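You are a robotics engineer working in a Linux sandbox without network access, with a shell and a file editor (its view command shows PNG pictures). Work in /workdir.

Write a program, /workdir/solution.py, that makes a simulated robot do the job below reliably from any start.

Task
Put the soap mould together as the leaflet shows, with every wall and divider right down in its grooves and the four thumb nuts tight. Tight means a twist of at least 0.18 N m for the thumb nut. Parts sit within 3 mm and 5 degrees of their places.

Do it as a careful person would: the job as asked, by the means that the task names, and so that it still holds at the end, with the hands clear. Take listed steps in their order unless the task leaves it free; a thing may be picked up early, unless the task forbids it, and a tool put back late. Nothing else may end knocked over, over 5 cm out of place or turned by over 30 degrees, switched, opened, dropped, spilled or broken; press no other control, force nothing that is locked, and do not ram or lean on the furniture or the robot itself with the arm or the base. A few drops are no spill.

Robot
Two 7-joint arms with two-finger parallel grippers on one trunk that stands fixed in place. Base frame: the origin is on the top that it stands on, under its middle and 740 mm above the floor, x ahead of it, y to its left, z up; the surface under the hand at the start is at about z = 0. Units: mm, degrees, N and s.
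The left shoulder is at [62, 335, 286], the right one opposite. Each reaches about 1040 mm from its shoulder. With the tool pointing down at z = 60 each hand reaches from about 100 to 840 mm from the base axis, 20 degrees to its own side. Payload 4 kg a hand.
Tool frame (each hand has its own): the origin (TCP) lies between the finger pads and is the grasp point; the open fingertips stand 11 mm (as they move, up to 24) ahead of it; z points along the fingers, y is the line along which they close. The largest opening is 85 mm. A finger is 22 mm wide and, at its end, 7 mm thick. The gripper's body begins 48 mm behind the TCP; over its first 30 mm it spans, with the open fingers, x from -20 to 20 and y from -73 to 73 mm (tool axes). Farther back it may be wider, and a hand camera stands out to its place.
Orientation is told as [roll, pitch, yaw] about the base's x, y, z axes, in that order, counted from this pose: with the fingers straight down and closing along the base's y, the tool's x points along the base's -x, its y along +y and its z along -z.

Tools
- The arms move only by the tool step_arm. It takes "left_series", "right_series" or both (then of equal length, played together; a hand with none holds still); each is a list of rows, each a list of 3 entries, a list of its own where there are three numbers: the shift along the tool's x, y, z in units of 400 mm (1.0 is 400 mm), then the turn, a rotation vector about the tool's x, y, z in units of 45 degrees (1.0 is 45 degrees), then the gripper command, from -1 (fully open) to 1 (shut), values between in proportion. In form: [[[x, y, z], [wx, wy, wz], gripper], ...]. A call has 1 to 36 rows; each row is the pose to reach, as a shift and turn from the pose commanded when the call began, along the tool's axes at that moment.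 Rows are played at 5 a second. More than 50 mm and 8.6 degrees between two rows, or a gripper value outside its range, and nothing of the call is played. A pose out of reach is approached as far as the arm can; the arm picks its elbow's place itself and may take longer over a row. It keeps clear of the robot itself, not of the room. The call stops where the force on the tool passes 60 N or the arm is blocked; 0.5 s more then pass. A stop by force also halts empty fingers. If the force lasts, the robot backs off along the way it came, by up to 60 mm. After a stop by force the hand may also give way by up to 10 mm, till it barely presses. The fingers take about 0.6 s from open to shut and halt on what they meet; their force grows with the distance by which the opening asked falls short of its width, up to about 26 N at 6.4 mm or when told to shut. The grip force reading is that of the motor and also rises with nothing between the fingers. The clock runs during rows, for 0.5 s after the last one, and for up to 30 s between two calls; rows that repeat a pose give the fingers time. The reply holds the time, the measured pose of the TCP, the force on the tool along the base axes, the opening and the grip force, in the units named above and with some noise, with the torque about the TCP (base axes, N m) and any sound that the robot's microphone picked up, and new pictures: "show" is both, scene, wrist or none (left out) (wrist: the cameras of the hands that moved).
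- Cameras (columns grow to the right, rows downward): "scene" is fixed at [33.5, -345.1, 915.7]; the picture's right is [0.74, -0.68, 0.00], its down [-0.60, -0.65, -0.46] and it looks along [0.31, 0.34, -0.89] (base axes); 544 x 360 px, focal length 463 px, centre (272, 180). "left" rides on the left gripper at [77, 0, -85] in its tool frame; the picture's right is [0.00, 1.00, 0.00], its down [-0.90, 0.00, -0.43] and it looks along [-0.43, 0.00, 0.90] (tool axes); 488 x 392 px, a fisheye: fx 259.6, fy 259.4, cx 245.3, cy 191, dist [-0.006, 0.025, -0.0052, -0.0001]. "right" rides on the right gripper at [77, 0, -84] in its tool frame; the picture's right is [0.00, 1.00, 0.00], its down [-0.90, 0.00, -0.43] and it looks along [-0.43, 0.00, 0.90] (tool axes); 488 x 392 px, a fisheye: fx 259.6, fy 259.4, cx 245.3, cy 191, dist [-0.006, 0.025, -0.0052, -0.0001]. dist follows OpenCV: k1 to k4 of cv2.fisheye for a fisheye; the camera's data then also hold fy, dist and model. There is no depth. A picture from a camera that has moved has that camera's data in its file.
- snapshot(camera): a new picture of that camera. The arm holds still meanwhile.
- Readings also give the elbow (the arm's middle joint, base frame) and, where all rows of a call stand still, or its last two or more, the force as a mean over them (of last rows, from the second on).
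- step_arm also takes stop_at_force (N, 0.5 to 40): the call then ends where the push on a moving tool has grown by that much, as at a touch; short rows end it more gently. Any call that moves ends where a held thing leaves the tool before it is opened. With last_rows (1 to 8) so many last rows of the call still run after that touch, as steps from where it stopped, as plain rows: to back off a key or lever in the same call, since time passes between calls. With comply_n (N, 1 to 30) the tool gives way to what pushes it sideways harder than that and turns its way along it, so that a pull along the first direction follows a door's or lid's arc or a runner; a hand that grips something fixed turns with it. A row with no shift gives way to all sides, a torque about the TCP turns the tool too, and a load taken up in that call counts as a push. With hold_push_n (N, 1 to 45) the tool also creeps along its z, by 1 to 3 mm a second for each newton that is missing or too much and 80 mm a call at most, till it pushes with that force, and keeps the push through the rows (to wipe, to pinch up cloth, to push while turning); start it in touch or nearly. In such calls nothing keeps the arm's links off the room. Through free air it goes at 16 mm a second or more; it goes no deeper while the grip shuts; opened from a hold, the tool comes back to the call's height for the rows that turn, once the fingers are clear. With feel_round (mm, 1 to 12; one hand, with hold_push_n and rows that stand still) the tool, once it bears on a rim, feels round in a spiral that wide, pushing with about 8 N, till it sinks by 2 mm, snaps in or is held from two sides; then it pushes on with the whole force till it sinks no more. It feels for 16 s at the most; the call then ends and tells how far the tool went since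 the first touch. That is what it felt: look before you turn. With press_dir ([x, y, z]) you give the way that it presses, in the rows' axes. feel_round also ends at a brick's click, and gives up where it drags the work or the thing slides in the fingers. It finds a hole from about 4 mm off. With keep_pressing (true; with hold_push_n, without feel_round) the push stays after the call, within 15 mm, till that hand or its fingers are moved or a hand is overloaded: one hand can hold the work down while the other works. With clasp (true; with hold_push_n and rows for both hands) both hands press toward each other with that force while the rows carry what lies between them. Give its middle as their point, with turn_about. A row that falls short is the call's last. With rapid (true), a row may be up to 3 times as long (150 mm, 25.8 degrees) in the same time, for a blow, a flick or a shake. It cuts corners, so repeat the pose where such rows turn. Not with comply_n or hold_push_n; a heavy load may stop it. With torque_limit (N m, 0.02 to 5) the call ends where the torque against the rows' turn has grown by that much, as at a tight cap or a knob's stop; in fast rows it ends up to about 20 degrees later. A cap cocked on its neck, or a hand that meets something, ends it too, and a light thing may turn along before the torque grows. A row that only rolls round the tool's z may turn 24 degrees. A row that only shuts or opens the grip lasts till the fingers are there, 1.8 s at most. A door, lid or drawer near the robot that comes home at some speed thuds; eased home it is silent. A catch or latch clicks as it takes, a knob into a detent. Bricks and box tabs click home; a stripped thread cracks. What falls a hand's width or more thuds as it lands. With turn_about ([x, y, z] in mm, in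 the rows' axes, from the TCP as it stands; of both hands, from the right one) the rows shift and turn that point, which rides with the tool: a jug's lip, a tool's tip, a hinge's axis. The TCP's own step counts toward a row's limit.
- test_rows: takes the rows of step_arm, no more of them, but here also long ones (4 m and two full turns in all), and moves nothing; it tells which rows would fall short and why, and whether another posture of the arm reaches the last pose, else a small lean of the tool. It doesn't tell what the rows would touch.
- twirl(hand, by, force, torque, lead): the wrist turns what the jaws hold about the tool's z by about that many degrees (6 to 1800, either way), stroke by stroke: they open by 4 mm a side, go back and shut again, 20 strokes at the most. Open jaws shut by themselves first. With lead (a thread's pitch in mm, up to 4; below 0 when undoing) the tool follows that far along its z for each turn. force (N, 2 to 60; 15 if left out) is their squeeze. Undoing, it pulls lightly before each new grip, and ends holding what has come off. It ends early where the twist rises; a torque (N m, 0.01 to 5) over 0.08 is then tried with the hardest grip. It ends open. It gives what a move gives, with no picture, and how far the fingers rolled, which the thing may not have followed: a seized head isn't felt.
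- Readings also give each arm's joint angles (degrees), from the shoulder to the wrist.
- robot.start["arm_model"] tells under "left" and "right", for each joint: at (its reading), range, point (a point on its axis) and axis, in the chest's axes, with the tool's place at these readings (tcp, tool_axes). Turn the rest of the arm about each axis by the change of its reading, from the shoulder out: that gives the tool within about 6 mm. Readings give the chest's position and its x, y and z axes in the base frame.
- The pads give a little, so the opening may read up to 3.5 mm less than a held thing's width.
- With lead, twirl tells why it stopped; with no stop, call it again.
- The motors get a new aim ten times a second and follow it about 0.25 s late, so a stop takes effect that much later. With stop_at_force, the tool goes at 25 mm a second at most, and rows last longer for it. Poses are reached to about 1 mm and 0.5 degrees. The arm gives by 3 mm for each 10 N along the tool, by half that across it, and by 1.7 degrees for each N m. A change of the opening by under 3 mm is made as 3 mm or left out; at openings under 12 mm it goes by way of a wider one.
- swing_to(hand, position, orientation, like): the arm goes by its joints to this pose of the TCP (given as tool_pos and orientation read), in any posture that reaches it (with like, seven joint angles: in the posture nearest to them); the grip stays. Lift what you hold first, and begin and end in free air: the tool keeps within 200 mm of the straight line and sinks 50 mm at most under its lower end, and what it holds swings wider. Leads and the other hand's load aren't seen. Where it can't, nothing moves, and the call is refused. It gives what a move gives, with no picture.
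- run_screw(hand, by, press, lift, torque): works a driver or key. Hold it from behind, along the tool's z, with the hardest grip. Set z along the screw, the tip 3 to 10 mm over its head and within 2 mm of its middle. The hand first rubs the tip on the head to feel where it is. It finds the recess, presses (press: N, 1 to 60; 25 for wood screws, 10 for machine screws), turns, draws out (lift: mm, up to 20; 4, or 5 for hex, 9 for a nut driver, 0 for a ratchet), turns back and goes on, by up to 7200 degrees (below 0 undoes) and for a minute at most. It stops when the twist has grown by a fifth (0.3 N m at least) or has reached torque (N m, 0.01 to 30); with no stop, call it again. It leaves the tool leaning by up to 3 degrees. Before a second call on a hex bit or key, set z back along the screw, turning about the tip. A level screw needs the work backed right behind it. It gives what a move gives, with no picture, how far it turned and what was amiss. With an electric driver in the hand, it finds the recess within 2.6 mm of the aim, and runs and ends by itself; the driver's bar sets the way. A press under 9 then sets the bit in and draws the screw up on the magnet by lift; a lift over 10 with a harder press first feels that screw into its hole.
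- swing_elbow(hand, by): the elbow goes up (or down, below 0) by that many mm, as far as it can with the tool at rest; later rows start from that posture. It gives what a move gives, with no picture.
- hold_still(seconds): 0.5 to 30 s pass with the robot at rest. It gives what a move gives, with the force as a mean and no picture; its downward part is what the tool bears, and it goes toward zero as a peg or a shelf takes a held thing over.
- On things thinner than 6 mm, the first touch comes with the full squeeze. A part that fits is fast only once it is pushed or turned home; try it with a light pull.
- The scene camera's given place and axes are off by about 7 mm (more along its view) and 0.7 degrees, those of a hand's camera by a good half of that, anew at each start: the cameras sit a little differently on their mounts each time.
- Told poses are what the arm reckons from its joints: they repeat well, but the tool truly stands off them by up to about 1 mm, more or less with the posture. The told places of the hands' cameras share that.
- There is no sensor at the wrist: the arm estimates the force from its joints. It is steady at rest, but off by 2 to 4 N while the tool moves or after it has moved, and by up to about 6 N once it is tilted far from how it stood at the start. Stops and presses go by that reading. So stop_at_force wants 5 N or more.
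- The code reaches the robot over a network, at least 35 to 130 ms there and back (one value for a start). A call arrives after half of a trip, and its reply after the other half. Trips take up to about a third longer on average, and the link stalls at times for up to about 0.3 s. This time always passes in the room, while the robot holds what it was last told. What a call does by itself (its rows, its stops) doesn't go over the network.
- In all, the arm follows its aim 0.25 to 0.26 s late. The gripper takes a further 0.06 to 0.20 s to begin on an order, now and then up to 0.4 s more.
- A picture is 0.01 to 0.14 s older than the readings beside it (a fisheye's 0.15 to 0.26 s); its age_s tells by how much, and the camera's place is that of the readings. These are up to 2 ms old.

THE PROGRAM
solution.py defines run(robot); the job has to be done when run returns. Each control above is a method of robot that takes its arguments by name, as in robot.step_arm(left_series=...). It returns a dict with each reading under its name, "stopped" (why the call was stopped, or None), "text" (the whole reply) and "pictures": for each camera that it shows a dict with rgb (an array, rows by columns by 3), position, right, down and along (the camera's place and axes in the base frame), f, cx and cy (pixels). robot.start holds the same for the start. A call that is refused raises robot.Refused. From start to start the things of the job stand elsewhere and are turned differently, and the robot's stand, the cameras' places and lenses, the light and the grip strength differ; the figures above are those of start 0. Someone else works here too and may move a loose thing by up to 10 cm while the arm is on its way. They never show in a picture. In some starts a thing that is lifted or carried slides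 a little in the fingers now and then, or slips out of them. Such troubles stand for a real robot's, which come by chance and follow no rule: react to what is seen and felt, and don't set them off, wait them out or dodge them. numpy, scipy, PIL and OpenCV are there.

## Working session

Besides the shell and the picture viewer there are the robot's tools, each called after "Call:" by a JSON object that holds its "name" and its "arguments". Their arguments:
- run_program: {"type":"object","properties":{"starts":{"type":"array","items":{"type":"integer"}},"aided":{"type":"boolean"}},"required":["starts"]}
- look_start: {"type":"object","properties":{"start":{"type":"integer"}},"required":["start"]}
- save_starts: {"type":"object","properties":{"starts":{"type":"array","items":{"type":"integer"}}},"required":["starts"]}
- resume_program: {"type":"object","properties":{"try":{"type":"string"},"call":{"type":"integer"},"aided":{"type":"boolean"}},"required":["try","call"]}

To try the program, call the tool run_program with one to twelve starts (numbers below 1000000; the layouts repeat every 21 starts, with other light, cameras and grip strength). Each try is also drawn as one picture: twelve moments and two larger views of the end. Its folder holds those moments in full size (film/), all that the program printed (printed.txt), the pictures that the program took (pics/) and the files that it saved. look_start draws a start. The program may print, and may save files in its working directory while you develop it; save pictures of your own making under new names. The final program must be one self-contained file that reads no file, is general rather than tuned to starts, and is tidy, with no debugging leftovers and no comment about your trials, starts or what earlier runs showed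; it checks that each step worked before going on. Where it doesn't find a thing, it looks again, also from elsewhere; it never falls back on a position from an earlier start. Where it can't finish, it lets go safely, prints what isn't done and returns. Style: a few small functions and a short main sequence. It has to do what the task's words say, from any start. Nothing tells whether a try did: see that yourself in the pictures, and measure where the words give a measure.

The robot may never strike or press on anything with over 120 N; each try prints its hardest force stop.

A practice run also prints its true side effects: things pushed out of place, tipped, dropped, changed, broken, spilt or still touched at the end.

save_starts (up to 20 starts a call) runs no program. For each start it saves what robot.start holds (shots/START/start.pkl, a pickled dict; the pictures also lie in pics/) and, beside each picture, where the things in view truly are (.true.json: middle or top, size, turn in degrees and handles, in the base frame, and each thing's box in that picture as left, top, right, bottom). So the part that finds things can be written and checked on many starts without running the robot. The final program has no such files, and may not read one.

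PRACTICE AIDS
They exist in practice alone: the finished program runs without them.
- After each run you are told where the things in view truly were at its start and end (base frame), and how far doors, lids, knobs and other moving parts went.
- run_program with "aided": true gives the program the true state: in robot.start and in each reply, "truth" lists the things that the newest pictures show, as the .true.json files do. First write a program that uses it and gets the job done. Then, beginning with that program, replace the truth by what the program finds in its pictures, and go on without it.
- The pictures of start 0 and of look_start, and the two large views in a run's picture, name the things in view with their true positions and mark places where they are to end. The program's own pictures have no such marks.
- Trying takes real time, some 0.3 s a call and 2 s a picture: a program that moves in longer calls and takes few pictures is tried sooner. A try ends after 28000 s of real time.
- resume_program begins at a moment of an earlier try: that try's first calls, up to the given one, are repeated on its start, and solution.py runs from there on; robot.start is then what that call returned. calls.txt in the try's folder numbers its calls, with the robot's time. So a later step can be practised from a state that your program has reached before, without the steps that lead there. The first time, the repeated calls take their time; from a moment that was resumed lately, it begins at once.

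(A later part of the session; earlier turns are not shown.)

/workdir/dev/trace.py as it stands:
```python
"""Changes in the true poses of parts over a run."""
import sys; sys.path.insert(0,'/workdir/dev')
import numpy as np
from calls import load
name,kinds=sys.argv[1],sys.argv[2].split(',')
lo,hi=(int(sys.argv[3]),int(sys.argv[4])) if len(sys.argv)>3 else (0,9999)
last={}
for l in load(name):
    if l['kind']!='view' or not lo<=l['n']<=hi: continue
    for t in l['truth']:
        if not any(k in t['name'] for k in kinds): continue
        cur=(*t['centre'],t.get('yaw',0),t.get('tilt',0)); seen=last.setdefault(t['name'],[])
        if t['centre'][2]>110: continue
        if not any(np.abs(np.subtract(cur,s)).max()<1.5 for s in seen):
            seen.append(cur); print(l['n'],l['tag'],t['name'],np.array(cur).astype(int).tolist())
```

```bash
cd /workdir && cat src/c_vision.py; cat dev/log.py; cat dev/dg.sh; cat dev/puts.py
```

```text
# ---------------------------------------------------------------- finding things in pictures

class View:
    """A picture from a hand's camera."""

    def __init__(self, picture, hand):
        self.data, self.hand, self.rgb = picture, hand, picture["rgb"]
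        self.tool, self.opening = hand.pose, hand.opening

    @property
    def pose(self):
        return self.tool @ self.hand.camera @ self.hand.mount

    def spread(self, angle):
        return angle * np.polyval([*self.data["dist"][::-1], 1], angle ** 2).astype(angle.dtype)

    def pixels(self, points):
        """Where points that are given in the camera's axes fall in the picture."""
        r = np.hypot(points[..., 0], points[..., 1]) + 1e-6
        gain = self.spread(np.arctan2(r, points[..., 2])) / r
        d = self.data
        return np.stack([d["f"] * gain * points[..., 0] + d["cx"], d["fy"] * gain * points[..., 1] + d["cy"]], -1)

    def project(self, points):
        return self.pixels(apply(inv(self.pose), points))

    def rays(self, pixels):
        xy = (pixels - [self.data["cx"], self.data["cy"]]) / [self.data["f"], self.data["fy"]]
        r, table = norm(xy, axis=-1, keepdims=True) + 1e-9, np.linspace(0, 1.5, 150)
        angle = np.interp(r, self.spread(table), table)
        return np.concatenate([xy / r * np.sin(angle), np.cos(angle)], -1) @ self.pose[:3, :3].T

    def inside(self, pixels):
        off = pixels - np.float32(self.rgb.shape[1::-1]) / 2
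        return (abs(off[..., 0]) < self.rgb.shape[1] / 2 - 5) & (abs(off[..., 1]) < self.rgb.shape[0] / 2 - 5) & ((off ** 2).sum(-1) < 275 ** 2)

    def cast(self, rays, solids):
        """How many of its own lengths each ray goes before it meets a solid or the hand."""
        nearest = np.full(len(rays), np.inf)
        for shape, T in [*solids, (gripper(self.opening), self.tool)]:
            eye, local = apply(inv(T), self.pose[:3, 3]), (rays @ T[:3, :3] + 1e-9).T
            for low, high in shape.boxes:
                a, b = (low + 0.3 - eye)[:, None] / local, (high - 0.3 - eye)[:, None] / local
                near, far = np.minimum(a, b).max(0), np.maximum(a, b).min(0)
                nearest = np.where((0 < near) & (near < far), np.minimum(near, nearest), nearest)
        return nearest

    def depths(self, solids):
        """The distance to the solids, for each block of 4 x 4 pixels."""
        grid = np.stack(np.meshgrid(np.arange(1.5, self.rgb.shape[1], 4), np.arange(1.5, self.rgb.shape[0], 4)), -1)
        return self.cast(self.rays(grid).reshape(-1, 3), solids).reshape(grid.shape[:2])

    def tints(self):
        r, g, b = np.log(cv2.GaussianBlur(self.rgb.astype(np.float32), (0, 0), 0.6) + 4).transpose(2, 0, 1)
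        return np.stack([r - g, g - b, g], -1)

    @cached_property
    def colours(self):
        """For each colour, how well each pixel has it (0 to 255). In glare, pixels may be redder than they look."""
        tints = self.tints() - self.hand.board_tint
        glare = (self.rgb > 243) * np.float32([0.25, 0.3, 0.3])
        misses = [(np.maximum(low - tints - glare, tints - high) / [0.05, 0.06, 0.2]).max(-1) for low, high in COLOURS]
        misses[BRASS] = np.minimum(misses[BRASS], np.maximum(misses[SHINE], 0.25))
        return np.uint8(255 * np.clip(1 - np.array(misses[:SHINE]), 0, 1))

    @cached_property
    def outlines(self):
        """Which pixels lie on an edge, and which way the edge runs."""
        smooth = cv2.GaussianBlur(self.rgb.astype(np.float32), (0, 0), 0.8)
        dx, dy = (cv2.Sobel(smooth, cv2.CV_32F, i, 1 - i) for i in (1, 0))
        channel = (dx ** 2 + dy ** 2).argmax(-1)[..., None]
        dx, dy = (np.take_along_axis(d, channel, -1)[..., 0] for d in (dx, dy))
        return cv2.Canny(np.int16(dx), np.int16(dy), 22, 40, L2gradient=True) > 0, np.float16(np.arctan2(dx, -dy) % np.pi)

    @cached_property
    def edge_gaps(self):
        """For eight directions, the distance (in eighths of a pixel) to the nearest edge that runs that way."""
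        edge, angle = self.outlines
        others = [~edge | (abs((angle - k * np.pi / 8 + np.pi / 2) % np.pi - np.pi / 2) > 0.33) for k in range(8)]
        return np.uint8([np.minimum(8 * cv2.distanceTransform(np.uint8(o), cv2.DIST_L2, 3), 255) for o in others])

    def trace(self, points, directions, reach):
        """The edge nearest to each point, to a fraction of a pixel: its place, its normal and its strength."""
        start = self.project(points)
        along = self.project(points + directions) - start
        along /= norm(along, axis=1, keepdims=True) + 1e-9
        across = along[:, ::-1] * [-1, 1]
        steps = np.arange(-reach - 1, reach + 1.01, 0.25)
        lines = [np.float32(start[:, None] + across[:, None] * steps[:, None] + k * along[:, None]) for k in (-1.2, 0, 1.2)]
        profile = sum(cv2.remap(np.float32(self.rgb), line, None, cv2.INTER_CUBIC) for line in lines) / 3
        slope, steps = norm(profile[:, 4:] - profile[:, :-4], axis=2), steps[3:-3]
        before, here, after = slope[:, :-2], slope[:, 1:-1], slope[:, 2:]
        peaks = here * (here >= before) * (here >= after)
        best = np.arange(len(points)), (peaks * np.exp(-0.5 * (steps / reach) ** 2)).argmax(1)
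        offset = steps[best[1]] + np.clip(0.125 * (before - after)[best] / ((before - 2 * here + after)[best] - 1e-9), -0.25, 0.25)
        return start + across * offset[:, None], across, peaks[best]


def camera_pose(picture):
    T = at(*picture["position"])
    T[:3, :3] = Rotation.from_matrix(np.transpose([picture[axis] for axis in ("right", "down", "along")])).as_matrix()
    return T


def face_widths(edges, eyes):
    """How wide, in pixels, the two faces at each edge point look from each eye; below zero for a face turned away."""
    sight = eyes[..., None, :] - edges[:, 0]
    scale = 260 / (sight ** 2).sum(-1)
    return (sight * edges[:, 2]).sum(-1) * scale, (sight * edges[:, 3]).sum(-1) * scale


def match(shape, T, view, reach, solids):
    """The shape's edge points that are in sight, the edges found near them, and how far to trust each."""
    points, eye = apply(T, shape.edges[:, 0]), view.pose[:3, 3]
    widths = np.array(face_widths(shape.edges, apply(inv(T), eye)))
    seen = (widths.max(0) > 0) & view.inside(view.project(points))
    seen[seen] = view.cast(points[seen] - eye, [(shape, T), *solids]) > 0.995
    if not seen.any():
        return np.zeros((0, 3)), np.zeros((0, 2)), np.zeros((0, 2)), np.zeros(0), np.zeros(0)
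    found, across, strength = view.trace(points[seen], shape.edges[seen, 1] @ T[:3, :3].T / 4, reach)
    crowded = ((widths > 0.5) & (widths < 2.5)).any(0)[seen]
    return shape.edges[seen, 0], found, across, np.where(crowded, 0.2, 1.0), np.clip((strength - 3) / 12, 0, 1)


def robust_solve(residuals, weights, spread, scale):
    x = np.zeros(len(spread))
    start = residuals(x)
    slopes = np.stack([(residuals(0.01 * e) - start) / 0.01 for e in np.eye(len(x))], 1)
    prior = np.diag(np.maximum(spread, 1e-5) ** -2.0)
    for _ in range(8):
        w = weights / (1 + ((start + slopes @ x) / scale) ** 2)
        x = -np.linalg.solve(slopes.T @ (slopes * w[:, None]) + prior, slopes.T @ (w * start))
    return x, start + slopes @ x


def fit(shape, T, views, spread, solids=(), reaches=(3, 2, 1.5), calibrate=False):
    """Fits the pose, and if asked the camera's mount too, to the edges. Also tells what share of them was found."""
    hand, quality = views[0].hand, 0.0
    for reach in reaches:
        found = [match(shape, T, view, reach, solids) for view in views]
        trust, strength = (np.concatenate([m[i] for m in found]) for i in (3, 4))
        if len(trust) < 8:
            return T, 0.0

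        def residuals(x):
            moved = [inv(view.pose @ twist(x[6:])) @ T @ twist(x[:6]) for view in views]
            return np.concatenate([((view.pixels(apply(M, m[0])) - m[1]) * m[2]).sum(1) for view, M, m in zip(views, moved, found)])

        x, left = robust_solve(residuals, trust * strength, np.r_[spread, np.repeat([5.0, 1.0], 3) * calibrate], reach / 4)
        T, quality = T @ twist(x[:6]), np.average(strength * (abs(left) < 0.8), weights=trust)
        if calibrate:
            hand.mount = hand.mount @ twist(x[6:])
    return T, quality


def likeness(shape, poses, views, depths, blur, count=100):
    """How well the shape's edges and colours show at each pose: up to 1, and below 0 for poses that are belied."""
    if len(poses) > 1000:
        return np.concatenate([likeness(shape, some, views, depths, blur, count) for some in np.array_split(poses, 2)])
    length = np.cumsum(norm(shape.edges[:, 1], axis=1) ** 0.7)
    chosen = np.unique(np.searchsorted(length, np.linspace(0, length[-1], count)))
    edges, colours = np.float32(shape.edges[chosen]), shape.colours[chosen]
    widths = norm(edges[:, 2:], axis=2, keepdims=True)
    inset = (edges[:, 2:] / widths * np.minimum(3, widths[:, ::-1] / 2)).sum(1)
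    points = np.concatenate([edges[:, 0], edges[:, 0] + edges[:, 1], edges[:, 0] - inset])
    total, seen = np.zeros((2, len(poses)))
    for view, depth in zip(views, depths):
        away = distance(view.pose, poses)
        i = np.flatnonzero(away < 600)
        local = np.float32(inv(view.pose) @ poses[i])
        turn, shift = local[:, :3, :3], local[:, None, :3, 3]
        spots = points @ turn.swapaxes(1, 2) + shift
        pixel, ahead, inner = np.split(view.pixels(spots), 3, axis=1)
        outer = pixel + (pixel - inner) * 3 / (norm(pixel - inner, axis=2, keepdims=True) + 1e-6)
        faces = np.array(face_widths(edges, -(shift @ turn)[:, 0]))
        visible, border = (faces.max(0) > 0) & view.inside(pixel) & view.inside(inner), faces.min(0) < 0
        (u, v), (iu, iv), (ou, ov) = (np.moveaxis((p * visible[..., None] + 0.5).astype(int), -1, 0) for p in (pixel, inner, outer))
        visible &= norm(spots[:, :len(edges)], axis=2) < depth[v // 4, u // 4] - 2
        way = np.rint(np.arctan2(ahead[..., 1] - pixel[..., 1], ahead[..., 0] - pixel[..., 0]) * 8 / np.pi).astype(int) % 8
        edge = 1 / (1 + (view.edge_gaps[way, v, u] / (8 * blur)) ** 2)
        colour, beyond = view.colours[colours, iv, iu] / 255, (view.colours[colours, ov, ou] > 200) & border
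        weight = visible * np.where(border, 1.0, 0.4) * (350 / np.maximum(away[i, None], 250)) ** 3
        total[i] += (weight * (0.5 * colour + edge * (0.3 + 0.9 * colour) - 0.3 * beyond - 0.7)).sum(1)
        seen[i] += weight.sum(1)
    return total / (seen + 0.1 * len(edges))


def best_of(shape, options, views, depths, blur):
    """The likeliest pose in each row of a table, and its score."""
    scores = likeness(shape, options.reshape(-1, 4, 4), views, depths, blur).reshape(options.shape[:2])
    return options[np.arange(len(options)), scores.argmax(1)], scores.max(1)


def climb(shape, poses, views, depths, spread, rounds=12, tries=40):
    """Improves each pose by random steps that get smaller."""
    for blur, scale in zip(np.geomspace(4, 1.2, rounds), np.geomspace(1, 0.15, rounds)):
        size = (len(poses), tries, 6)
        steps = RANDOM.normal(size=size) * RANDOM.choice([0, 0.25, 1], size) * spread * scale
        steps[:, 0] = 0
        poses, scores = best_of(shape, poses[:, None] @ twist(steps), views, depths, blur)
    return poses, scores


def refine(shape, T, views, solids, spread):
    """The pose near T (or near one of several) that fits the pictures best, and the share of its edges that were found."""
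    poses, scores = climb(shape, np.tile(T, (4, 1, 1)), views, [view.depths(solids) for view in views], np.array(spread))
    return fit(shape, poses[scores.argmax()], views, spread, solids)


def guesses(shape, view, depth, stances):
    """Turns and shifts each stance so that one of its edges lies along an edge in the picture next to its colour."""
    edge, angle = view.outlines
    v, u = np.nonzero(edge & (cv2.dilate(view.colours[shape.colour], np.ones((5, 5))) > 200))
    pixels = np.c_[u, v]
    rays = view.rays(pixels)
    floor = view.pose[:3, 3] + rays * (view.pose[2, 3] / np.maximum(-rays[:, 2:], 0.01))
    usable = np.flatnonzero(view.inside(pixels) & (depth[v // 4, u // 4] > 100) & (norm(floor - view.pose[:3, 3], axis=1) < 1.5 * view.pose[2, 3]))
    if not len(usable):
        return stances[:0]
    i = RANDOM.choice(usable, len(stances))
    edges = RANDOM.choice(shape.edges[shape.colours == shape.colour], len(stances)) @ stances[:, :3, :3].swapaxes(1, 2)
    point, way = edges[:, 0] + stances[:, :3, 3], np.float32(angle[v[i], u[i]])
    here, ahead = (view.pose[:3, 3] + r * (point[:, 2:] - view.pose[2, 3]) / r[:, 2:] for r in (rays[i], view.rays(pixels[i] + np.c_[np.cos(way), np.sin(way)])))
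    yaw = np.degrees(np.arctan2(*(ahead - here).T[1::-1]) - np.arctan2(*edges[:, 1].T[1::-1])) + RANDOM.choice([0, 180], len(i))
    return twist(np.c_[here, np.zeros((len(i), 2)), yaw]) @ twist(np.c_[-point, np.zeros((len(i), 3))]) @ stances


def standing(shape, count=4000):
    """Stances of a part as it is laid out, and how far a guess at its pose may be off."""
    height = 19 if shape is BAR else BOARD_Z
    return np.tile(at(z=height + shape.size[2] / 2), (count, 1, 1)), np.array([shape.size[0] / 12 + 2, 3, 0, 0, 0, 400 / shape.size[0]])


def tumbled(shape, count=16000):
    """Stances of a part that has fallen: on any side, level or leaning, on the table, the board or the mould."""
    leaning, reach = RANDOM.random(count) < 0.5, 400 / shape.size[0]
    roll = RANDOM.choice([0, 90, -90, 180], count) + leaning * RANDOM.uniform(-45, 45, count)
    pitch = leaning * (RANDOM.random(count) < 0.6) * RANDOM.normal(0, 5 * reach if shape is not NUT else 0, count)
    stances = twist(np.outer(pitch, np.eye(6)[4])) @ twist(np.outer(roll, np.eye(6)[3]))
    floors = [0, BOARD_Z, BOARD_Z, BOARD_Z, 20, RIM_Z, 50, 71]
    stances[:, 2, 3] = RANDOM.choice(floors, count) - shape.lowest(stances)
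    return stances, np.array([shape.size[0] / 12 + 2, 4, 4, 12, reach, reach])


def distinct(shape, poses, count):
    """The first poses that differ clearly from one another."""
    marks, chosen = apply(poses, np.diag([0, 0, 20]) if shape is NUT else np.diag(shape.size / 2)), []
    free = np.ones(len(poses), bool)
    while free.any() and len(chosen) < count:
        chosen.append(free.argmax())
        free &= norm(marks - marks[chosen[-1]], axis=2).max(1) > 15
    return poses[chosen]


def search(shape, views, solids, stances, spread, near, count=1, seeds=()):
    """Up to count poses of the shape among the known solids, with their scores. Near tells which poses may be."""
    def possible(poses, depth):
        others = solids + [(shape, T) for T, _ in found]
        return near(poses) & (clearance(shape.boxes[:1], poses, others) > -depth)

    def without(alike):
        """The depths, with nothing left to see where parts of the same shape account for the picture."""
        return [np.where(cv2.erode(view.depths(alike), None) > 1e6, depth, 0) for view, depth in zip(views, depths)]

    found, depths = [], [view.depths(solids) for view in views]
    depths = without([(shape, T @ slot) for solid, T in solids for member, slot in solid.members if member is shape])
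    slides = [at(x=share * shape.size[0]) for share in np.linspace(-0.5, 0.5, 81)]
    poses = np.concatenate([guesses(shape, view, depth, part) for view, depth, part in zip(views, depths, np.array_split(stances, len(views)))])
    poses = np.array([*seeds, *poses[near(poses)]]).reshape(-1, 4, 4)
    poses = poses[np.argsort(-likeness(shape, poses, views, depths, 4, 40))[:800 * count]]
    while len(found) < count and len(poses := poses[possible(poses, 6)]):
        best, _ = climb(shape, np.array([*seeds, *distinct(shape, poses, 12)]), views, depths, spread, 6)
        best, _ = best_of(shape, combined(best, slides), views, depths, 2.5)
        best, scores = climb(shape, best, views, depths, np.r_[4, spread[1:]], 10)
        scores -= ~possible(best, 3)
        found.append((best[scores.argmax()], scores.max()))
        depths = without([(shape, found[-1][0])])
    return found


def find_board(views):
    """The board is the rectangle round the blue that shows at its height."""
    grid = np.stack(np.meshgrid(np.arange(0, 800, 4.0), np.arange(-600, 700, 4.0), [BOARD_Z]), -1)[:, :, 0]
    blue, seen = np.zeros((2, *grid.shape[:2]))
    for view in views:
        pixel, sight = view.project(grid), view.pose[:3, 3] - grid
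        visible = view.inside(pixel) & (sight[..., 2] > 0.6 * norm(sight, axis=2))
        u, v = np.moveaxis((pixel * visible[..., None] + 0.5).astype(int), -1, 0)
        visible &= np.isinf(view.depths([])[v // 4, u // 4])
        blue, seen = blue + visible * view.colours[BLUE, v, u] / 255, seen + visible
    mask = cv2.morphologyEx(np.uint8(blue > 0.4 * seen), cv2.MORPH_OPEN, np.ones((3, 3)))
    _, labels, stats, _ = cv2.connectedComponentsWithStats(cv2.morphologyEx(mask, cv2.MORPH_CLOSE, np.ones((13, 13))))
    middle, size, yaw = cv2.minAreaRect(np.float32(grid[labels == 1 + stats[1:, 4].argmax()][:, :2]))
    half = np.r_[size, 0] / 2 + [2, 2, BOARD_Z / 2]
    return Thing(Shape("board", 2 * half, BLUE, [(-half, half)]), at(*middle, BOARD_Z / 2, yaw))


def board_tint(views):
    tints = np.concatenate([view.tints()[:200:4, ::4].reshape(-1, 3) for view in views])
    return np.median(tints[(tints[:, 0] < -0.04) & (tints[:, 2] > 3.7)], 0)


def notches_seen(shape, T, views, solids):
    """How many more of a plate's notch edges show where this pose has them than do not."""
    votes = 0.0
    for view in views:
        points, found, across, _, strength = match(shape, T, view, 2, solids)
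        near = abs(((view.project(apply(T, points)) - found) * across).sum(1)) < 1.2
        votes += (2 * strength * near - 1)[(abs(points) > shape.size / 2 - 0.1).sum(1) < 2].sum()
    return votes
# ================================================================ development wrapper
import pickle, time, resource, os, traceback
np.set_printoptions(suppress=True, linewidth=250, precision=1)
KIND = {s.name: s for s in (LONG_WALL, END_WALL, LONG_DIVIDER, SHORT_DIVIDER, BAR, NUT)}
class D: calls = 0; t = 0; truth = []; diag = None; log = None; bench = None; depth = 0; tag = ''
def say(*a):
    print('%4d %6.1f ' % (D.calls, D.t) + '  ' * D.depth, *a, file=D.diag, flush=True)
def show(T): return np.r_[T[:3, 3], heading(T), tilt(T)].round(1)
def true_near(shape, T):
    c = [t for t in D.truth if t['name'] == (shape.name if shape.name != 'base' else 'mould base')]
    if not c: return 'no truth'
    t = min(c, key=lambda t: norm(np.array(t['centre']) - T[:3, 3]))
    yaw = t.get('yaw', 0) + (90 if t['name'] in ('clamp bar', 'mould base') else 0)
    return 'TRUE d=%s dyaw %.0f tilt %s' % (np.array(t['centre']) - T[:3, 3] - [0, 0, 26 * (shape.name == 'base')], (yaw - heading(T) + 90) % 180 - 90 if shape is not NUT else 0, t.get('tilt'))
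def state(b):
    n = lambda t: (t.shape.name, t.pose, t.fallen, t.lost)
    return dict(board=b.board and (b.board.shape.size, b.board.pose), mould=b.mould.pose, mboxes=b.mould.shape.boxes, medges=b.mould.shape.edges, mcolours=b.mould.shape.colours, members=[(m.name, T) for m, T in b.mould.shape.members[1:]],
                stands=[(t.shape.boxes, t.pose) for t in b.stands], parts=[n(t) for t in b.parts],
                hands=[dict(mount=h.mount, bound=h.bound, board_tint=h.board_tint, camera=h.camera, width=h.width, grip=h.grip, misses=h.misses, part=b.parts.index(h.part) if h.part in b.parts else None) for h in b.hands])
def restore(b, s):
    half = s['board'][0] / 2
    b.board = Thing(Shape('board', 2 * half, BLUE, [(-half, half)]), s['board'][1])
    b.mould.pose, b.mould.shape.boxes, b.mould.shape.edges, b.mould.shape.colours = s['mould'], s['mboxes'], s['medges'], s['mcolours']
    b.mould.shape.members[1:] = [(KIND[n], T) for n, T in s.get('members', [])]
    b.stands = [Thing(Shape('stand', boxes=x), T) for x, T in s['stands']]
    b.parts = [Thing(KIND[n], T, f) for n, T, f, l in s['parts']]
    for p, q in zip(b.parts, s['parts']): p.lost = q[3]
    for h, d in zip(b.hands, s['hands']):
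        h.__dict__.update(d); h.part = None if d['part'] is None else b.parts[d['part']]
class Proxy:
    def __init__(s, r): s.r, s.start, s.Refused = r, r.start, r.Refused
    def __getattr__(s, name):
        def f(**k):
            D.calls += 1
            try: rep = getattr(s.r, name)(**k)
            except s.Refused as e: say('REFUSED', name, e); raise
            D.t = rep.get('t', D.t)
            if rep.get('pictures') and 'truth' in rep: D.truth = rep['truth']
            opts = {a: b for a, b in k.items() if 'series' not in a}
            pickle.dump(dict(kind='call', n=D.calls, name=name, args=k, reply={a: b for a, b in rep.items() if a not in ('pictures', 'arm_model')}), D.log); D.log.flush()
            side = k.get('hand') or ('left' if 'left_series' in k else 'right')
            if name == 'test_rows':
                if 'every row' not in rep['text']: say('test_rows', side, rep['text'][:130])
            elif rep.get('stopped') or name != 'step_arm' or 'hold_push_n' in k:
                say(name, side, opts, 'pos', rep[side + '_tool_pos'], 'F', rep[side + '_ft_force'], 'M', rep[side + '_moment'], 'w', rep[side + '_width'], '|', rep.get('stopped'), '|', [l for l in rep['text'].split('\n') if not l.startswith(('left_', 'right_', 't:', 'chest', 'stopped'))])
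            elif rep.get('sound') or 'sound' in rep['text'] or 'heard' in rep['text']: say('SOUND', [l for l in rep['text'].split('\n') if not l.startswith(('left_', 'right_', 't:', 'chest'))])
            return rep
        return f
_look = Hand.look
def look(s):
    v = _look(s); v.n = D.calls
    pic = dict(v.data); pic['rgb'] = cv2.imencode('.png', v.rgb)[1]
    pickle.dump(dict(kind='view', n=D.calls, side=s.side, pic=pic, opening=s.opening, truth=D.truth, tag=D.tag, state=state(D.bench)), D.log)
    return v
Hand.look = look
def wrap(name, before=None, after=None):
    f = globals()[name]
    def g(*a, **k):
        if before: say(name, *before(*a, **k))
        tag, D.tag = D.tag, name if before else D.tag
        D.depth += bool(before); c = time.process_time()
        try: r = f(*a, **k)
        except Mishap as e:
            if not getattr(e, 'told', 0): say('MISHAP in', name, e); e.told = 1
            raise
        finally: D.depth -= bool(before); D.tag = tag
        c = time.process_time() - c
        if after: say('->', name, *after(r, *a, **k), *(['cpu %.1f' % c] if c > 1.5 else []))
        return r
    globals()[name] = g
vs = lambda views: [getattr(v, 'n', 0) for v in views]
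wrap('take_stock', lambda b: [], lambda r, b: ['board', b.board.shape.size, show(b.board.pose), 'mounts', *[untwist(h.mount) for h in b.hands], 'rss', resource.getrusage(0).ru_maxrss // 1024])
wrap('search', None, lambda r, shape, views, *a, **k: [shape.name, vs(views)[:2], *['%s %.2f' % (show(T), s) for T, s in r]])
wrap('refine', None, lambda r, shape, T, views, *a: [shape.name, vs(views), 'q %.2f' % r[1], 'moved', untwist(inv(T.reshape(-1, 4, 4)[0]) @ r[0]), true_near(shape, r[0])])
wrap('calibrate', lambda b, h: [h.side], lambda r, b, h: [show(b.mould.pose), true_near(*b.mould)])
_fm = follow_mould
def follow_mould(b, views, solids):
    before = b.mould.pose; _fm(b, views, solids)
    say('mould', vs(views), 'q %.2f' % fit(b.mould.shape, b.mould.pose, views, np.zeros(6), solids, [1.5])[1], 'moved', untwist(inv(before) @ b.mould.pose)[[0, 1, 5]], true_near(*b.mould))
wrap('follow_mould')
wrap('relocate', None, lambda r, b, p, views: [show(p.pose), true_near(*p), *(['notches %.0f other %.0f' % (notches_seen(*p, views, b.solids(p)), notches_seen(p.shape, p.pose @ turned(x=180), views, b.solids(p)))] if p.shape in WALLS or p.fallen and p.shape in DIVIDERS else [])])
wrap('seek', None, None)
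wrap('survey', lambda b: [])
wrap('look_around', lambda b, t: [t.shape.name, show(t.pose)])
wrap('choose_pick', None, lambda r, b, p, sl: [r[0].side, 'grip', untwist(r[1] @ DOWN), 'roll %.0f tilt %.0f' % (r[0].roll(p.pose @ r[1]), tilt(p.pose @ r[1] @ DOWN))])
wrap('grasp', None, lambda r, h, p, g, w: ['width', h.opening, 'off', untwist(inv(g) @ h.grip)])
wrap('pick', lambda b, p, s: [p.shape.name, show(p.pose), 'fallen' * p.fallen])
wrap('set_down', lambda b, h: [h.side], lambda r, b, h: [show(r.pose)])
wrap('hand_over', lambda b, h, s: [h.side])
wrap('put', lambda b, h, seat: [h.side, show(seat), 'roll %.0f' % h.roll(b.mould.pose @ seat @ h.grip)])
_let = Hand.let_go
def let_go(s):
    if s.part: say('let go at', show(inv(D.bench.mould.pose) @ s.part.pose), 'F', s.reply[s.side + '_ft_force'], 'w', s.opening)
    _let(s)
Hand.let_go = let_go
wrap('misfit', lambda b, h, p, s: [], lambda r, *a: [r])
wrap('press_down', lambda h, p, home: [], lambda r, *a: [r])
wrap('straighten', lambda b, h, seat: [show(seat), true_near(LONG_WALL, b.mould.pose @ seat)])
wrap('work_in', None, lambda r, *a: ['%.1f' % r])
wrap('start_nut', lambda b, n, s: [len(s)])
wrap('tighten', lambda b, n: [show(n.seat)])
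wrap('install', lambda b, shape, slots: [shape.name, len(slots), 'setbacks', b.setbacks])
_install = install
def install(b, shape, slots):
    pickle.dump(dict(kind='check', n=D.calls, state=state(b), shape=shape.name, slots=list(slots)), D.log); D.log.flush()
    return _install(b, shape, slots)
_Bench = Bench.__init__
def init(s, r): _Bench(s, r); D.bench = s
Bench.__init__ = init
_run = run
def run(robot):
    D.diag, D.log = open('diag.txt', 'w'), open('log.pkl', 'wb')
    try: _run(Proxy(robot))
    except Exception: say(traceback.format_exc()); print(traceback.format_exc()[-300:])
    say('END cpu %.0f rss %d' % (time.process_time(), resource.getrusage(0).ru_maxrss // 1024))
#!/bin/bash
# dg.sh run from to [width]
awk -v a=$2 -v b=$3 '$1+0>=a && $1+0<=b' /workdir/runs/$1/diag.txt | sed -E -e 's/"(right|left) joints allow[^"]*",? ?//; s/\{.hand.: .(right|left)., //; s/, .press_dir.: \[[^]]*\]//; s/; the commanded pose[^|]*//; s/stopped in row ([0-9]+) \((right|left) hand\): /r\1 /; s/the force on the tool changed by as much as was asked/TOUCH/; s/ +/ /g; s/M \[[^]]*\] //; s/TRUE d=/T/; s/step_arm //; s/\| \[\]//' | cut -c1-${4:-200}
import sys,re,glob
kinds=sys.argv[2].split(',') if len(sys.argv)>2 else None
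for f in sorted(glob.glob(f'/workdir/runs/{sys.argv[1]}_start*/diag.txt')):
    out=[]; cur=None
    for l in open(f):
        if m:=re.search(r' install (\w)\w* (\w)\w* \d',l): name=(m[1]+m[2]).upper()
        if ' put ' in l and 'MISHAP' not in l: cur=[name+l.split('put ')[1][0]]; out.append(cur); zs=[]
        if cur is None: continue
        if 'stop_at_force' in l and (m:=re.search(r'pos \[[^,]*, [^,]*, ([^\]]*)\]',l)): cur.append(['t',float(m[1])])
        if 'feel_round' in l:
            m=re.search(r'first touch: \[([^\]]*)\]',l); cur.append('F(%s)'%(','.join('%.0f'%float(x) for x in m[1].split(',')) if m else '?'))
        if m:=re.search(r'-> work_in (\S+)',l): cur.append('w%.0f'%float(m[1]))
        if m:=re.search(r'-> press_down (\S)',l): cur.append('P'+m[1])
        if ' straighten' in l: cur.append('S')
        if m:=re.search(r'-> misfit \[([^\]]*)\]',l): v=[float(x) for x in m[1].split()]; cur.append('z%.0f'%v[2]+('' if max(abs(v[0]),abs(v[1]))<1.5 else '[%.0f,%.0f]'%tuple(v[:2])))
        if 'MISHAP' in l: cur.append('!')
        if ' install ' in l and 'MISHAP' not in l or ' tighten ' in l or ' start_nut ' in l: cur=None
    base={'LW':62.8,'EW':62.8,'LD':70.5,'SD':70.5,'CB':95,'TN':115}
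    print(f.split('/')[3][9:],' | '.join(' '.join(x if isinstance(x,str) else 't%.0f'%(x[1]-base[c[0][:2]]) for x in c) for c in out if not kinds or c[0][:2] in kinds).replace('-0','0'))
```

```bash
cd /workdir && python3 dev/puts.py 016 SD,LD; dev/dg.sh 016_start1 196 285 190
```

```text
0 LDl t27 t27 F(1,0,-1) w26 ! | LDl t27 t27 F(-1,3,0) w26 ! | LDl t-9 w1 z1 | SDr t0 w0 z2 | SDl t0 w0 z0 | SDr t0 w0 z1
1 LDl t0 w0 z2 | SDl t4 t3 w3 S t2 S t1 S t1 S t1 ! | SDl t-9 w0 S t1 z0 | SDr t4 w1 z1 | SDr t0 w0 z1[2,0]
3 LDl t0 w0 z0 | SDr t9 t2 w2 z1 | SDl t0 w0 z2 t23 t23 PT z1 | SDl t0 w0 z2 t22 PT z3
7 LDl t0 w0 z1 | SDl t0 w0 z-1 | SDr t4 t3 w3 S t2 S t1 S t2 S t1 ! | SDr t-8 t-8 w2 S t1 z2 PT z2 | SDr t-1 w0 z2 PT z0
 198 370.8 put left [ 0. 50. 21. 180. 0.] roll -27
 200 373.9 mould [200] q 0.88 moved [0.2 0.2 0. ] T[-0.5 -0.4 -0. ] dyaw 0 tilt 0
 200 373.9 -> refine short divider [200] q 0.61 moved [0. 0.8 0. 0. 0. 0.3] T[-0.9 0.2 0.2] dyaw -0 tilt 0
 202 375.9 mould [202] q 0.84 moved [ 0.1 -0. -0. ] T[-0.5 -0.4 -0. ] dyaw 0 tilt 0
 202 375.9 -> refine short divider [202] q 0.66 moved [ 0. -0. 0. 0. 0. 0.] T[-0.4 0.2 -0.2] dyaw -0 tilt 0
 206 388.7 left {'stop_at_force': 7} pos [429.1, 190.8, 74.8] F [2.6, -0.2, 2.2] w 4.1 | r21 TOUCH
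 207 390.7 left {'stop_at_force': 12} pos [429.5, 190.9, 73.3] F [1.5, -1.1, 1.5] w 4.1 | r6 TOUCH
 207 390.7 -> work_in 2.6
 207 390.7 let go at [ 2.2 49.8 23.7 -179.9 0.3] F [1.5, -1.1, 1.5] w 4.1
 209 392.6 misfit
 213 396.8 -> refine base [211, 213] q 0.49 moved [ 0.1 -0.4 0. -0. 0. 0.2] T[-0.6 0. -0. ] dyaw -0 tilt 0
 213 396.8 mould [211, 213] q 0.49 moved [ 0.1 -0.4 0.2] T[-0.6 0. -0. ] dyaw -0 tilt 0
 213 396.8 straighten [-71. 0. 19. -90. 0.] T[-5.6 0.1 1. ] dyaw -0 tilt 14
 217 407.1 left {'stop_at_force': 10} pos [337.9, 165.0, 72.3] F [-3.4, 1.3, 1.2] w 14.0 | r3 TOUCH
 223 415.1 -> refine base [221, 223] q 0.56 moved [ 0.4 0.2 0. -0. 0. -0.2] T[-1. -0.2 -0. ] dyaw 0 tilt 0
 223 415.1 mould [221, 223] q 0.58 moved [ 0.3 0.2 -0.1] T[-0.9 -0.2 -0. ] dyaw 0 tilt 0
 223 415.1 straighten [-71. 0. 19. -90. 0.] T[-5.9 -0.2 1. ] dyaw 0 tilt 13
 227 424.8 left {'stop_at_force': 10} pos [338.2, 165.6, 71.2] F [-5.4, 0.2, -0.5] w 14.0 | r3 TOUCH
 233 432.9 -> refine base [231, 233] q 0.54 moved [ 0.5 -0.2 0. -0. 0. -0. ] T[-1.4 0.1 -0. ] dyaw 0 tilt 0
 233 432.9 mould [231, 233] q 0.53 moved [ 0.5 -0.2 -0. ] T[-1.4 0. -0. ] dyaw 0 tilt 0
 233 432.9 straighten [-71. 0. 19. -90. 0.] T[-5.4 -0. 1. ] dyaw 0 tilt 12
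 237 442.7 left {'stop_at_force': 10} pos [338.4, 165.3, 71.8] F [-3.8, 1.6, 1.1] w 14.0 | r3 TOUCH
 243 450.6 -> refine base [241, 243] q 0.53 moved [-0.1 0.3 0. -0. 0. 0. ] T[-1.4 -0.3 -0. ] dyaw 0 tilt 0
 243 450.6 mould [241, 243] q 0.53 moved [-0.1 0.3 -0. ] T[-1.4 -0.2 -0. ] dyaw 0 tilt 0
 243 450.6 straighten [-71. 0. 19. -90. 0.] T[-5.4 -0.3 1. ] dyaw 0 tilt 12
 247 460.3 left {'stop_at_force': 10} pos [338.7, 165.4, 71.7] F [-2.7, -2.4, -0.4] w 14.0 | r3 TOUCH
 249 462.1 MISHAP in misfit a long wall does not stay upright
 250 463.0 install short divider 3 setbacks 1
 250 463.0 pick short divider [412.8 190.2 50.7 180. 0.3] fallen
 251 463.0 -> choose_pick left grip [-17. 0. 13. 0. 0. 0.] roll -26 tilt 0
 255 469.2 -> refine short divider [253, 255] q 0.93 moved [-0.4 -1. 2.7 -0.4 -0.1 -1.1] T[-1.2 -0.2 -0.4] dyaw 0 tilt 0
 255 469.2 -> relocate [413.2 191.2 53.4 178.9 0.6] T[-1.2 -0.2 -0.4] dyaw 0 tilt 0 notches 37 other 3
 256 469.2 -> choose_pick left grip [-17. 0. 13. 0. 0. 0.] roll -25 tilt 1
 259 475.8 -> grasp width 4.1 off [0.3 0. 0.1 0. 0. 0. ]
 262 478.1 put left [ 0. 50. 21. 180. 0.] roll -26
 264 479.9 mould [264] q 0.65 moved [-0.7 -0.1 0. ] T[ 0.4 -0.2 -0. ] dyaw 0 tilt 0
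 264 479.9 -> refine short divider [264] q 0.50 moved [-0. 0.3 0. -0. -0. -0.4] T[-0.5 -0.1 -0.3] dyaw 0 tilt 0
 266 482.1 mould [266] q 0.69 moved [ 0.1 -0.3 -0.1] T[ 0.3 0.2 -0. ] dyaw 0 tilt 0
 266 482.1 -> refine short divider [266] q 0.70 moved [-0. 0.6 0. -0. 0. 0.1] T[-0.8 0.1 0.2] dyaw 0 tilt 0
 270 495.3 left {'stop_at_force': 7} pos [428.8, 190.3, 61.1] F [-0.4, -0.5, 0.8] w 4.1 | r23 TOUCH
 270 495.3 -> work_in 0.2
 270 495.3 let go at [ 0.7 49.9 21.3 180. 0.1] F [-0.4, -0.5, 0.8] w 4.1
 272 497.2 misfit
 276 501.3 mould [274, 276] q 0.79 moved [-0.1 0.4 -0. ] T[ 0.3 -0.2 -0. ] dyaw 0 tilt 0
 276 501.3 straighten [-71. 0. 19. -90. 0.] T[-4.7 -0.4 1. ] dyaw 0 tilt 12
 280 511.0 left {'stop_at_force': 10} pos [339.8, 165.7, 71.7] F [0.1, -1.5, 0.9] w 14.0 | r3 TOUCH
```

```bash
cd /workdir && python3 dev/calls.py 016_start1 200 210; python3 dev/trace.py 016_start1 "long wall" 150 290; python3 dev/trace.py 016_start1 "short divider" 196 290;  cat dev/calls.py
```

```text
200 373.9 step_arm left 1 rows {'show': 'wrist'} last [ 0.  0.  0. -0.  0. -0.] -> [426.5, 190.6, 174.5] [0.1, -0.1, 179.8] w 4.1 F [-0.7, 0.1, 0.2] ["left joints allow a turn about the tool's z of: [270.0, -230.0]"]
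201 375.1 step_arm left 2 rows {} last [ 0.4 -0.8 35.   0.1  0.1  0.3] -> [426.9, 191.7, 139.6] [0.1, -0.1, 179.8] w 4.1 F [-1.5, -0.2, -0.4] ["left joints allow a turn about the tool's z of: [260.0, -220.0]"]
202 375.9 step_arm left 1 rows {'show': 'wrist'} last [ 0.  0.  0. -0. -0. -0.] -> [427.0, 191.6, 139.9] [0.1, -0.1, 179.8] w 4.1 F [-1.6, -0.4, -0.6] ["left joints allow a turn about the tool's z of: [260.0, -220.0]"]
203 377.2 step_arm left 2 rows {} last [ 2.   0.3 -2.   0.  -5.9  0.2] -> [429.4, 190.8, 141.9] [0.1, -6.0, 179.3] w 4.1 F [-1.9, 0.0, -1.1] ["left joints allow a turn about the tool's z of: [260.0, -220.0]"]
204 380.5 step_arm left 14 rows {'stop_at_force': 7} last [ 2.7 -0.1 26.9  0.   0.  -0.1] -> [428.8, 190.5, 114.6] [0.0, -6.0, 179.3] w 4.1 F [0.6, 0.0, 1.1] ["left joints allow a turn about the tool's z of: [260.0, -220.0]"]
205 383.9 step_arm left 14 rows {'stop_at_force': 15} last [-1.3 -0.2  4.5  0.   6.  -0.1] -> [428.1, 190.8, 110.5] [-0.1, 0.3, 179.5] w 4.1 F [-0.2, -0.5, 0.1] ["left joints allow a turn about the tool's z of: [260.0, -220.0]"]
206 388.7 step_arm left 23 rows {'stop_at_force': 7} last [-0.3 -0.1 45.7 -0.  -0.1  0. ] -> [429.1, 190.8, 74.8] [0.0, 0.4, 179.5] w 4.1 F [2.6, -0.2, 2.2] ["left joints allow a turn about the tool's z of: [260.0, -220.0]", "stopped in row 21 (left hand): the force on the tool changed by as much as was asked; the commanded pose now lies on the row's line, as far along as the tool got"]
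207 390.7 step_arm left 6 rows {'stop_at_force': 12} last [-1.9 -0.3 10.1 -0.  -0.4  0. ] -> [429.5, 190.9, 73.3] [0.0, -0.3, 179.6] w 4.1 F [1.5, -1.1, 1.5] ["left joints allow a turn about the tool's z of: [260.0, -220.0]", "stopped in row 6 (left hand): the force on the tool changed by as much as was asked; the commanded pose now lies on the row's line, as far along as the tool got"]
208 391.7 step_arm left 1 rows {} last [ 0.  0.  0.  0. -0.  0.] -> [426.7, 190.8, 72.8] [0.0, -0.3, 179.6] w 15.9 F [-0.7, -0.6, 1.6] ["left joints allow a turn about the tool's z of: [260.0, -220.0]"]
209 392.6 step_arm left 1 rows {} last [ -0.2   0.  -45.    0.    0.   -0. ] -> [426.0, 191.3, 118.5] [0.0, -0.3, 179.6] w 15.9 F [-1.0, 0.1, -0.8] ["left joints allow a turn about the tool's z of: [260.0, -220.0]"]
210 393.9 step_arm left 4 rows {} last [ -0.9  44.9 -37.4   0.    0.3   0.1] -> [425.5, 145.7, 155.6] [-0.2, -0.2, 179.1] w 15.9 F [-1.8, -0.9, 1.0] ["left joints allow a turn about the tool's z of: [270.0, -210.0]"]
158 misfit long wall [482, 140, 46, 90, 0]
158 misfit long wall [339, 140, 46, -90, 0]
211 misfit long wall [484, 140, 47, 90, 8]
211 misfit long wall [334, 140, 47, -90, 14]
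221 misfit long wall [483, 140, 46, 90, 5]
231 misfit long wall [335, 140, 47, -90, 12]
200 put short divider [306, -205, 30, 0, 0]
200 put short divider [454, -205, 30, 0, 0]
211 misfit short divider [412, 191, 51, -1, 0]
231 misfit short divider [412, 191, 53, -1, 0]
274 misfit short divider [411, 190, 48, 0, 0]
import sys,pickle,numpy as np
sys.path.insert(0,'/workdir/dev')
def load(run):
    f=open(f'/workdir/runs/{run}/log.pkl','rb'); out=[]
    while True:
        try: out.append(pickle.load(f))
        except EOFError: return out
if __name__=='__main__':
    from off import *
    for l in load(sys.argv[1]):
        if l['kind']=='call' and int(sys.argv[2])<=l['n']<=int(sys.argv[3]):
            a=l['args']; r=l['reply']; side=a.get('hand') or ('left' if 'left_series' in a else 'right'); rows=a.get(side+'_series',[])
            if l['name']=='test_rows': print(l['n'],'test',side,r['text'][:150]); continue
            print(l['n'],r['t'],l['name'],side,len(rows),'rows',{k:v for k,v in a.items() if 'series' not in k},'last',(np.r_[np.array(rows[-1][0])*400,np.array(rows[-1][1])*45].round(1) if rows else ''),'->',r[side+'_tool_pos'],r[side+'_orientation'],'w',r[side+'_width'],'F',r[side+'_ft_force'],*(['J',np.round(r[side+'_joint angles'])] if len(sys.argv)>4 else []),[x for x in r['text'].split('\n') if not x.startswith(('left_','right_','t:','chest'))])
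```

```bash
cd /workdir && dev/dg.sh 016_start7 205 240 190;  python3 dev/trace.py 016_start7 "long wall" 150 310; python3 dev/trace.py 016_start7 "short divider" 196 310
```

```text
 208 416.9 -> refine short divider [206, 208] q 0.84 moved [ 0.5 -0.5 0. -0. 0. 0.2] T[ 0.8 -0.3 -0. ] dyaw -0 tilt 0
 208 416.9 -> relocate [ 449.2 -202.7 30. -179.5 0. ] T[ 0.8 -0.3 -0. ] dyaw -0 tilt 0
 209 416.9 -> choose_pick right grip [17. 0. 22.6 0. 0. 0. ] roll 34 tilt 0
 212 423.4 -> grasp width 4.0 off [-0.3 0. -0.1 0. -0.1 0. ]
 215 426.1 put right [ 0. -50. 21. 180. 0.] roll 67
 217 429.6 mould [217] q 0.93 moved [-0.7 0.1 0.1] T[ 1.2 0.1 -0. ] dyaw -1 tilt 0
 217 429.6 -> refine short divider [217] q 0.74 moved [ 0. 0.5 0. -0. -0. 0.2] T[0.8 0.6 0.2] dyaw 0 tilt 0
 219 431.9 mould [219] q 0.88 moved [-0.3 0.4 0. ] T[ 1.5 -0.4 -0. ] dyaw -1 tilt 0
 219 431.9 -> refine short divider [219] q 0.78 moved [-0. 0.3 0. 0. 0. 0.3] T[0.8 0.4 0.9] dyaw -1 tilt 0
 223 445.4 right {'stop_at_force': 7} pos [387.7, 92.0, 74.0] F [3.6, 0.9, -0.3] w 4.0 | r22 TOUCH
 224 447.3 right {'stop_at_force': 12} pos [387.5, 91.9, 73.6] F [3.4, 0.3, 0.1] w 4.0 | r5 TOUCH
 224 447.3 -> work_in 2.9
 224 447.3 let go at [ 1.8 -50.2 24. 179.9 0.3] F [3.4, 0.3, 0.1] w 4.0
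 226 449.1 misfit
 230 453.6 -> refine base [228, 230] q 0.60 moved [ 0.7 -0.1 0. 0. 0. -0.1] T[-0.2 -0.3 -0. ] dyaw -1 tilt 0
 230 453.6 mould [228, 230] q 0.60 moved [ 0.7 -0.1 -0.1] T[-0.2 -0.3 -0. ] dyaw -1 tilt 0
 230 453.6 straighten [-71. 0. 19. -90. 0.] T[-5.2 -0.6 1. ] dyaw -1 tilt 14
 234 464.3 right {'stop_at_force': 10} pos [330.0, 116.3, 72.3] F [-2.6, 0.6, -1.0] w 14.0 | r3 TOUCH
 240 473.0 -> refine base [238, 240] q 0.59 moved [0.2 0. 0. 0. 0. 0.1] T[ 0.6 -0.3 -0. ] dyaw -1 tilt 0
 240 473.0 mould [238, 240] q 0.59 moved [0.2 0. 0.1] T[ 0.6 -0.4 -0. ] dyaw -1 tilt 0
 240 473.0 straighten [-71. 0. 19. -90. 0.] T[-4.4 -0.5 1. ] dyaw -1 tilt 13
152 pick long wall [475, 141, 46, 90, 0]
152 pick long wall [332, 141, 46, -90, 0]
228 misfit long wall [477, 142, 47, 90, 7]
228 misfit long wall [327, 140, 47, -90, 14]
238 misfit long wall [477, 142, 46, 90, 5]
248 misfit long wall [328, 141, 47, -90, 12]
199 misfit short divider [302, -204, 30, 0, 0]
199 misfit short divider [450, -203, 30, 0, 0]
199 misfit short divider [402, 191, 48, 0, 0]
228 misfit short divider [406, 92, 52, 0, 0]
238 misfit short divider [404, 191, 48, 0, 0]
292 misfit short divider [404, 92, 48, 0, 0]
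```

```bash
cd /workdir && ls dev; grep -n "install\|MISHAP" runs/016_start0/diag.txt | cut -c1-150 | head -50
```

```text
build.py
cal0.py
cal1.py
cal13.pkl
cal5.pkl
calls.py
col1.py
dg.sh
fake.py
geo.py
hand1.py
hand2.py
log.py
look1.py
mini.py
off.py
p1.py
puts.py
reach1.py
reach2.py
rep.py
rl.py
s1.py
s2.py
s3.py
s4.py
s5.py
s6.py
s7.py
s8.py
sheet.py
short.py
showlog.py
sv.py
t1.py
t2.py
t3.py
t4.py
thead.py
trace.py
15:  41   82.5  install long wall 2 setbacks 0
37:  69  170.7  install long wall 1 setbacks 0
56:  95  210.5  install end wall 2 setbacks 0
75: 121  253.7  install end wall 1 setbacks 0
83: 132  269.7      MISHAP in pick a end wall slipped out of the fingers
84: 133  270.7  install end wall 1 setbacks 1
107: 170  337.0  install long divider 1 setbacks 0
124: 196  401.8      MISHAP in put the long divider did not go in
125: 197  402.8  install long divider 1 setbacks 1
135: 209  437.7      MISHAP in put the long divider did not go in
136: 210  439.2  install long divider 1 setbacks 2
157: 251  517.4  install short divider 3 setbacks 0
176: 279  563.9  install short divider 2 setbacks 0
195: 307  609.9  install short divider 1 setbacks 0
214: 335  657.3  install clamp bar 2 setbacks 0
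222: 346  674.6      MISHAP in pick a clamp bar slipped out of the fingers
223: 346  674.6  install clamp bar 2 setbacks 1
231: 359  695.5      MISHAP in relocate the clamp bar is not where it was
232: 360  698.6  install clamp bar 2 setbacks 2
257: 414  798.4  install clamp bar 1 setbacks 0
277: 438  836.0    install thumb nut 4 setbacks 0
308: 482 1035.1    install thumb nut 3 setbacks 0
339: 526 1239.1    install thumb nut 2 setbacks 0
348: 542 1262.3        MISHAP in grasp the fingers did not get round the thumb nut
350: 543 1263.5    install thumb nut 2 setbacks 1
386: 592 1469.8    install thumb nut 1 setbacks 0
```

```bash
cd /workdir && dev/dg.sh 016_start0 170 250 200; python3 dev/trace.py 016_start0 "long divider" 170 250; python3 dev/trace.py 016_start0 "end wall" 160 250
```

```text
 170 337.0 mould [168, 170] q 0.90 moved [-0.4 -0.6 -0.1] T[0.4 0.1 0. ] dyaw 0 tilt 0
 170 337.0 -> refine end wall [168, 170] q 0.85 moved [ 0.3 -0.1 0. 0. -1.3 0.1] T[ 0.3 -0. -0. ] dyaw 0 tilt 0
 170 337.0 -> misfit [ 0.3 -0.1 0. 0. -1.3 0.1]
 170 337.0 install long divider 1 setbacks 0
 170 337.0 pick long divider [ 371. 424.7 30. -178.8 0. ] 
 173 350.1 swing_to right 'position': [380.0, -460.0, 280.0], 'orientation': [0, 0, 180], 'like': [0, 10, 0, 105, 0, 70, 20]} pos [379.9, -460.0, 279.7] F [-0.5, -0.5, -0.3] w 24.1 | None 
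 174 350.1 -> choose_pick left grip [ 0. 0. 22.6 0. 0. 0. ] roll 10 tilt 0
 178 355.3 -> refine long divider [176, 178] q 0.87 moved [-0. 0.8 -0. -0. 0. -0.2] T[-0. 0.1 0. ] dyaw 0 tilt 0
 178 355.3 -> relocate [ 371. 423.9 30. -179.1 0. ] T[-0. 0.1 0. ] dyaw 0 tilt 0
 179 355.3 -> choose_pick left grip [ 0. 0. 22.6 0. 0. 0. ] roll 10 tilt 0
 182 361.8 -> grasp width 3.8 off [-0. 0. -0.6 0. 0.1 0. ]
 185 364.3 put left [ 0. 0. 21. 90. 0.] roll 54
 187 368.7 mould [187] q 0.77 moved [ 0.2 0.9 -0. ] T[ 0.1 -0.8 0. ] dyaw 0 tilt 0
 187 368.7 -> refine long divider [187] q 0.54 moved [ 0. 0.7 -0. -0. 0. -0.1] T[ 0.9 -0.6 -5.3] dyaw 0 tilt 0
 189 371.0 mould [189] q 0.77 moved [-0.3 0.1 0. ] T[ 0.4 -0.8 0. ] dyaw 0 tilt 0
 189 371.0 -> refine long divider [189] q 0.65 moved [-0. 0.2 -0. -0. -0. 0.1] T[ 0.8 -0.9 -5.6] dyaw -0 tilt 0
 193 381.9 left {'stop_at_force': 7} pos [405.5, 139.1, 97.6] F [-1.1, 0.2, -0.1] w 3.8 | r10 TOUCH
 194 383.5 left {'stop_at_force': 12} pos [405.9, 138.9, 97.6] F [-0.7, -0.8, -0.9] w 3.8 | r5 TOUCH
 195 400.8 left {'hold_push_n': 8, 'feel_round': 2} pos [406.6, 138.8, 96.7] F [-2.0, 2.3, 6.1] w 3.8 | None | ['the left tool went since the first touch: [0.7, -0.2, -0.8]']
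 195 400.8 -> work_in 25.5
 196 401.8 MISHAP in put the long divider did not go in
 197 402.8 install long divider 1 setbacks 1
 198 402.8 put left [ 0. 0. 21. 90. 0.] roll 55
 200 404.8 mould [200] q 0.79 moved [ 1.1 -0.7 0.1] T[-0.7 -0.2 0. ] dyaw 0 tilt 0
 200 404.8 -> refine long divider [200] q 0.39 moved [ 0. -0.3 -0. -0. -0. -0.5] T[ 0.3 1. -4. ] dyaw 1 tilt 13
 202 406.9 mould [202] q 0.78 moved [-0.3 0.5 0. ] T[-0.4 -0.6 0. ] dyaw 0 tilt 0
 202 406.9 -> refine long divider [202] q 0.41 moved [ 0. -0.3 -0. -0. -0. -0.6] T[ 0.1 0.7 -4. ] dyaw 1 tilt 13
 206 417.9 left {'stop_at_force': 7} pos [406.6, 139.6, 97.4] F [-1.6, -0.4, -0.3] w 3.8 | r10 TOUCH
 207 419.4 left {'stop_at_force': 12} pos [406.9, 139.4, 97.4] F [-1.8, 1.0, 0.9] w 3.8 | r4 TOUCH
 208 436.6 left {'hold_push_n': 8, 'feel_round': 2} pos [405.4, 142.1, 96.7] F [-3.0, 7.0, 7.0] w 3.8 | None | ['the left tool went since the first touch: [-1.3, 2.7, -0.1]']
 208 436.6 -> work_in 25.5
 209 437.7 MISHAP in put the long divider did not go in
 210 439.2 install long divider 1 setbacks 2
 210 439.2 hand_over left
 217 453.2 -> refine long divider [214, 216] q 0.86 moved [ 1.5 -0.1 -3.9 -0.5 -12.8 -0.2] T[-0.1 0.4 -1. ] dyaw -4 tilt 61
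 220 460.1 -> grasp width 42.0 off [0.3 0. 0.2 0. 0.1 0. ]
 220 460.1 let go at [ -77.9 -152.8 184. 158.3 60.7] F [0.3, 1.5, -0.7] w 3.8
 223 464.8 hand_over right
 230 475.2 -> refine long divider [227, 229] q 0.86 moved [ 0. -0.6 -1.4 0.2 -0.6 0.1] T[ 0.8 0.3 -0.1] dyaw -1 tilt 60
 233 481.3 -> grasp width 3.8 off [-0.3 0. -0. 0. -0. 0. ]
 233 481.3 let go at [ -77.8 -153.7 189.1 145.7 59.5] F [1.9, 0.1, -0.8] w 42.0
 237 488.6 put left [ 0. 0. 21. 90. 0.] roll 54
 239 493.4 mould [239] q 0.80 moved [ 0. -0.2 -0.1] T[-0.4 0.5 0. ] dyaw 0 tilt 0
 239 493.4 -> refine long divider [239] q 0.70 moved [ 0. 0.8 0. -0. 0. 0.2] T[ 0.5 -0.2 -1.2] dyaw -0 tilt 1
 241 495.8 mould [241] q 0.84 moved [-0.2 -0. 0. ] T[-0.2 0.6 0. ] dyaw 0 tilt 0
 241 495.8 -> refine long divider [241] q 0.68 moved [ 0. 0. 0. -0. 0. -0.] T[ 1. -0.1 -1. ] dyaw 0 tilt 0
 245 509.5 left {'stop_at_force': 7} pos [406.3, 139.9, 61.7] F [-1.2, -2.0, -1.2] w 3.8 | r23 TOUCH
 245 509.5 -> work_in 0.7
 245 509.5 let go at [ 0.2 0.2 21.7 90. 0.3] F [-1.2, -2.0, -1.2] w 3.8
 247 512.1 misfit
170 misfit long divider [371, 424, 30, 1, 0]
249 misfit long divider [406, 140, 48, -89, 0]
168 misfit end wall [403, 243, 46, -179, 0]
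168 misfit end wall [406, 35, 46, 1, 0]
200 put end wall [408, 35, 46, 1, 0]
249 misfit end wall [405, 243, 46, -179, 0]
```

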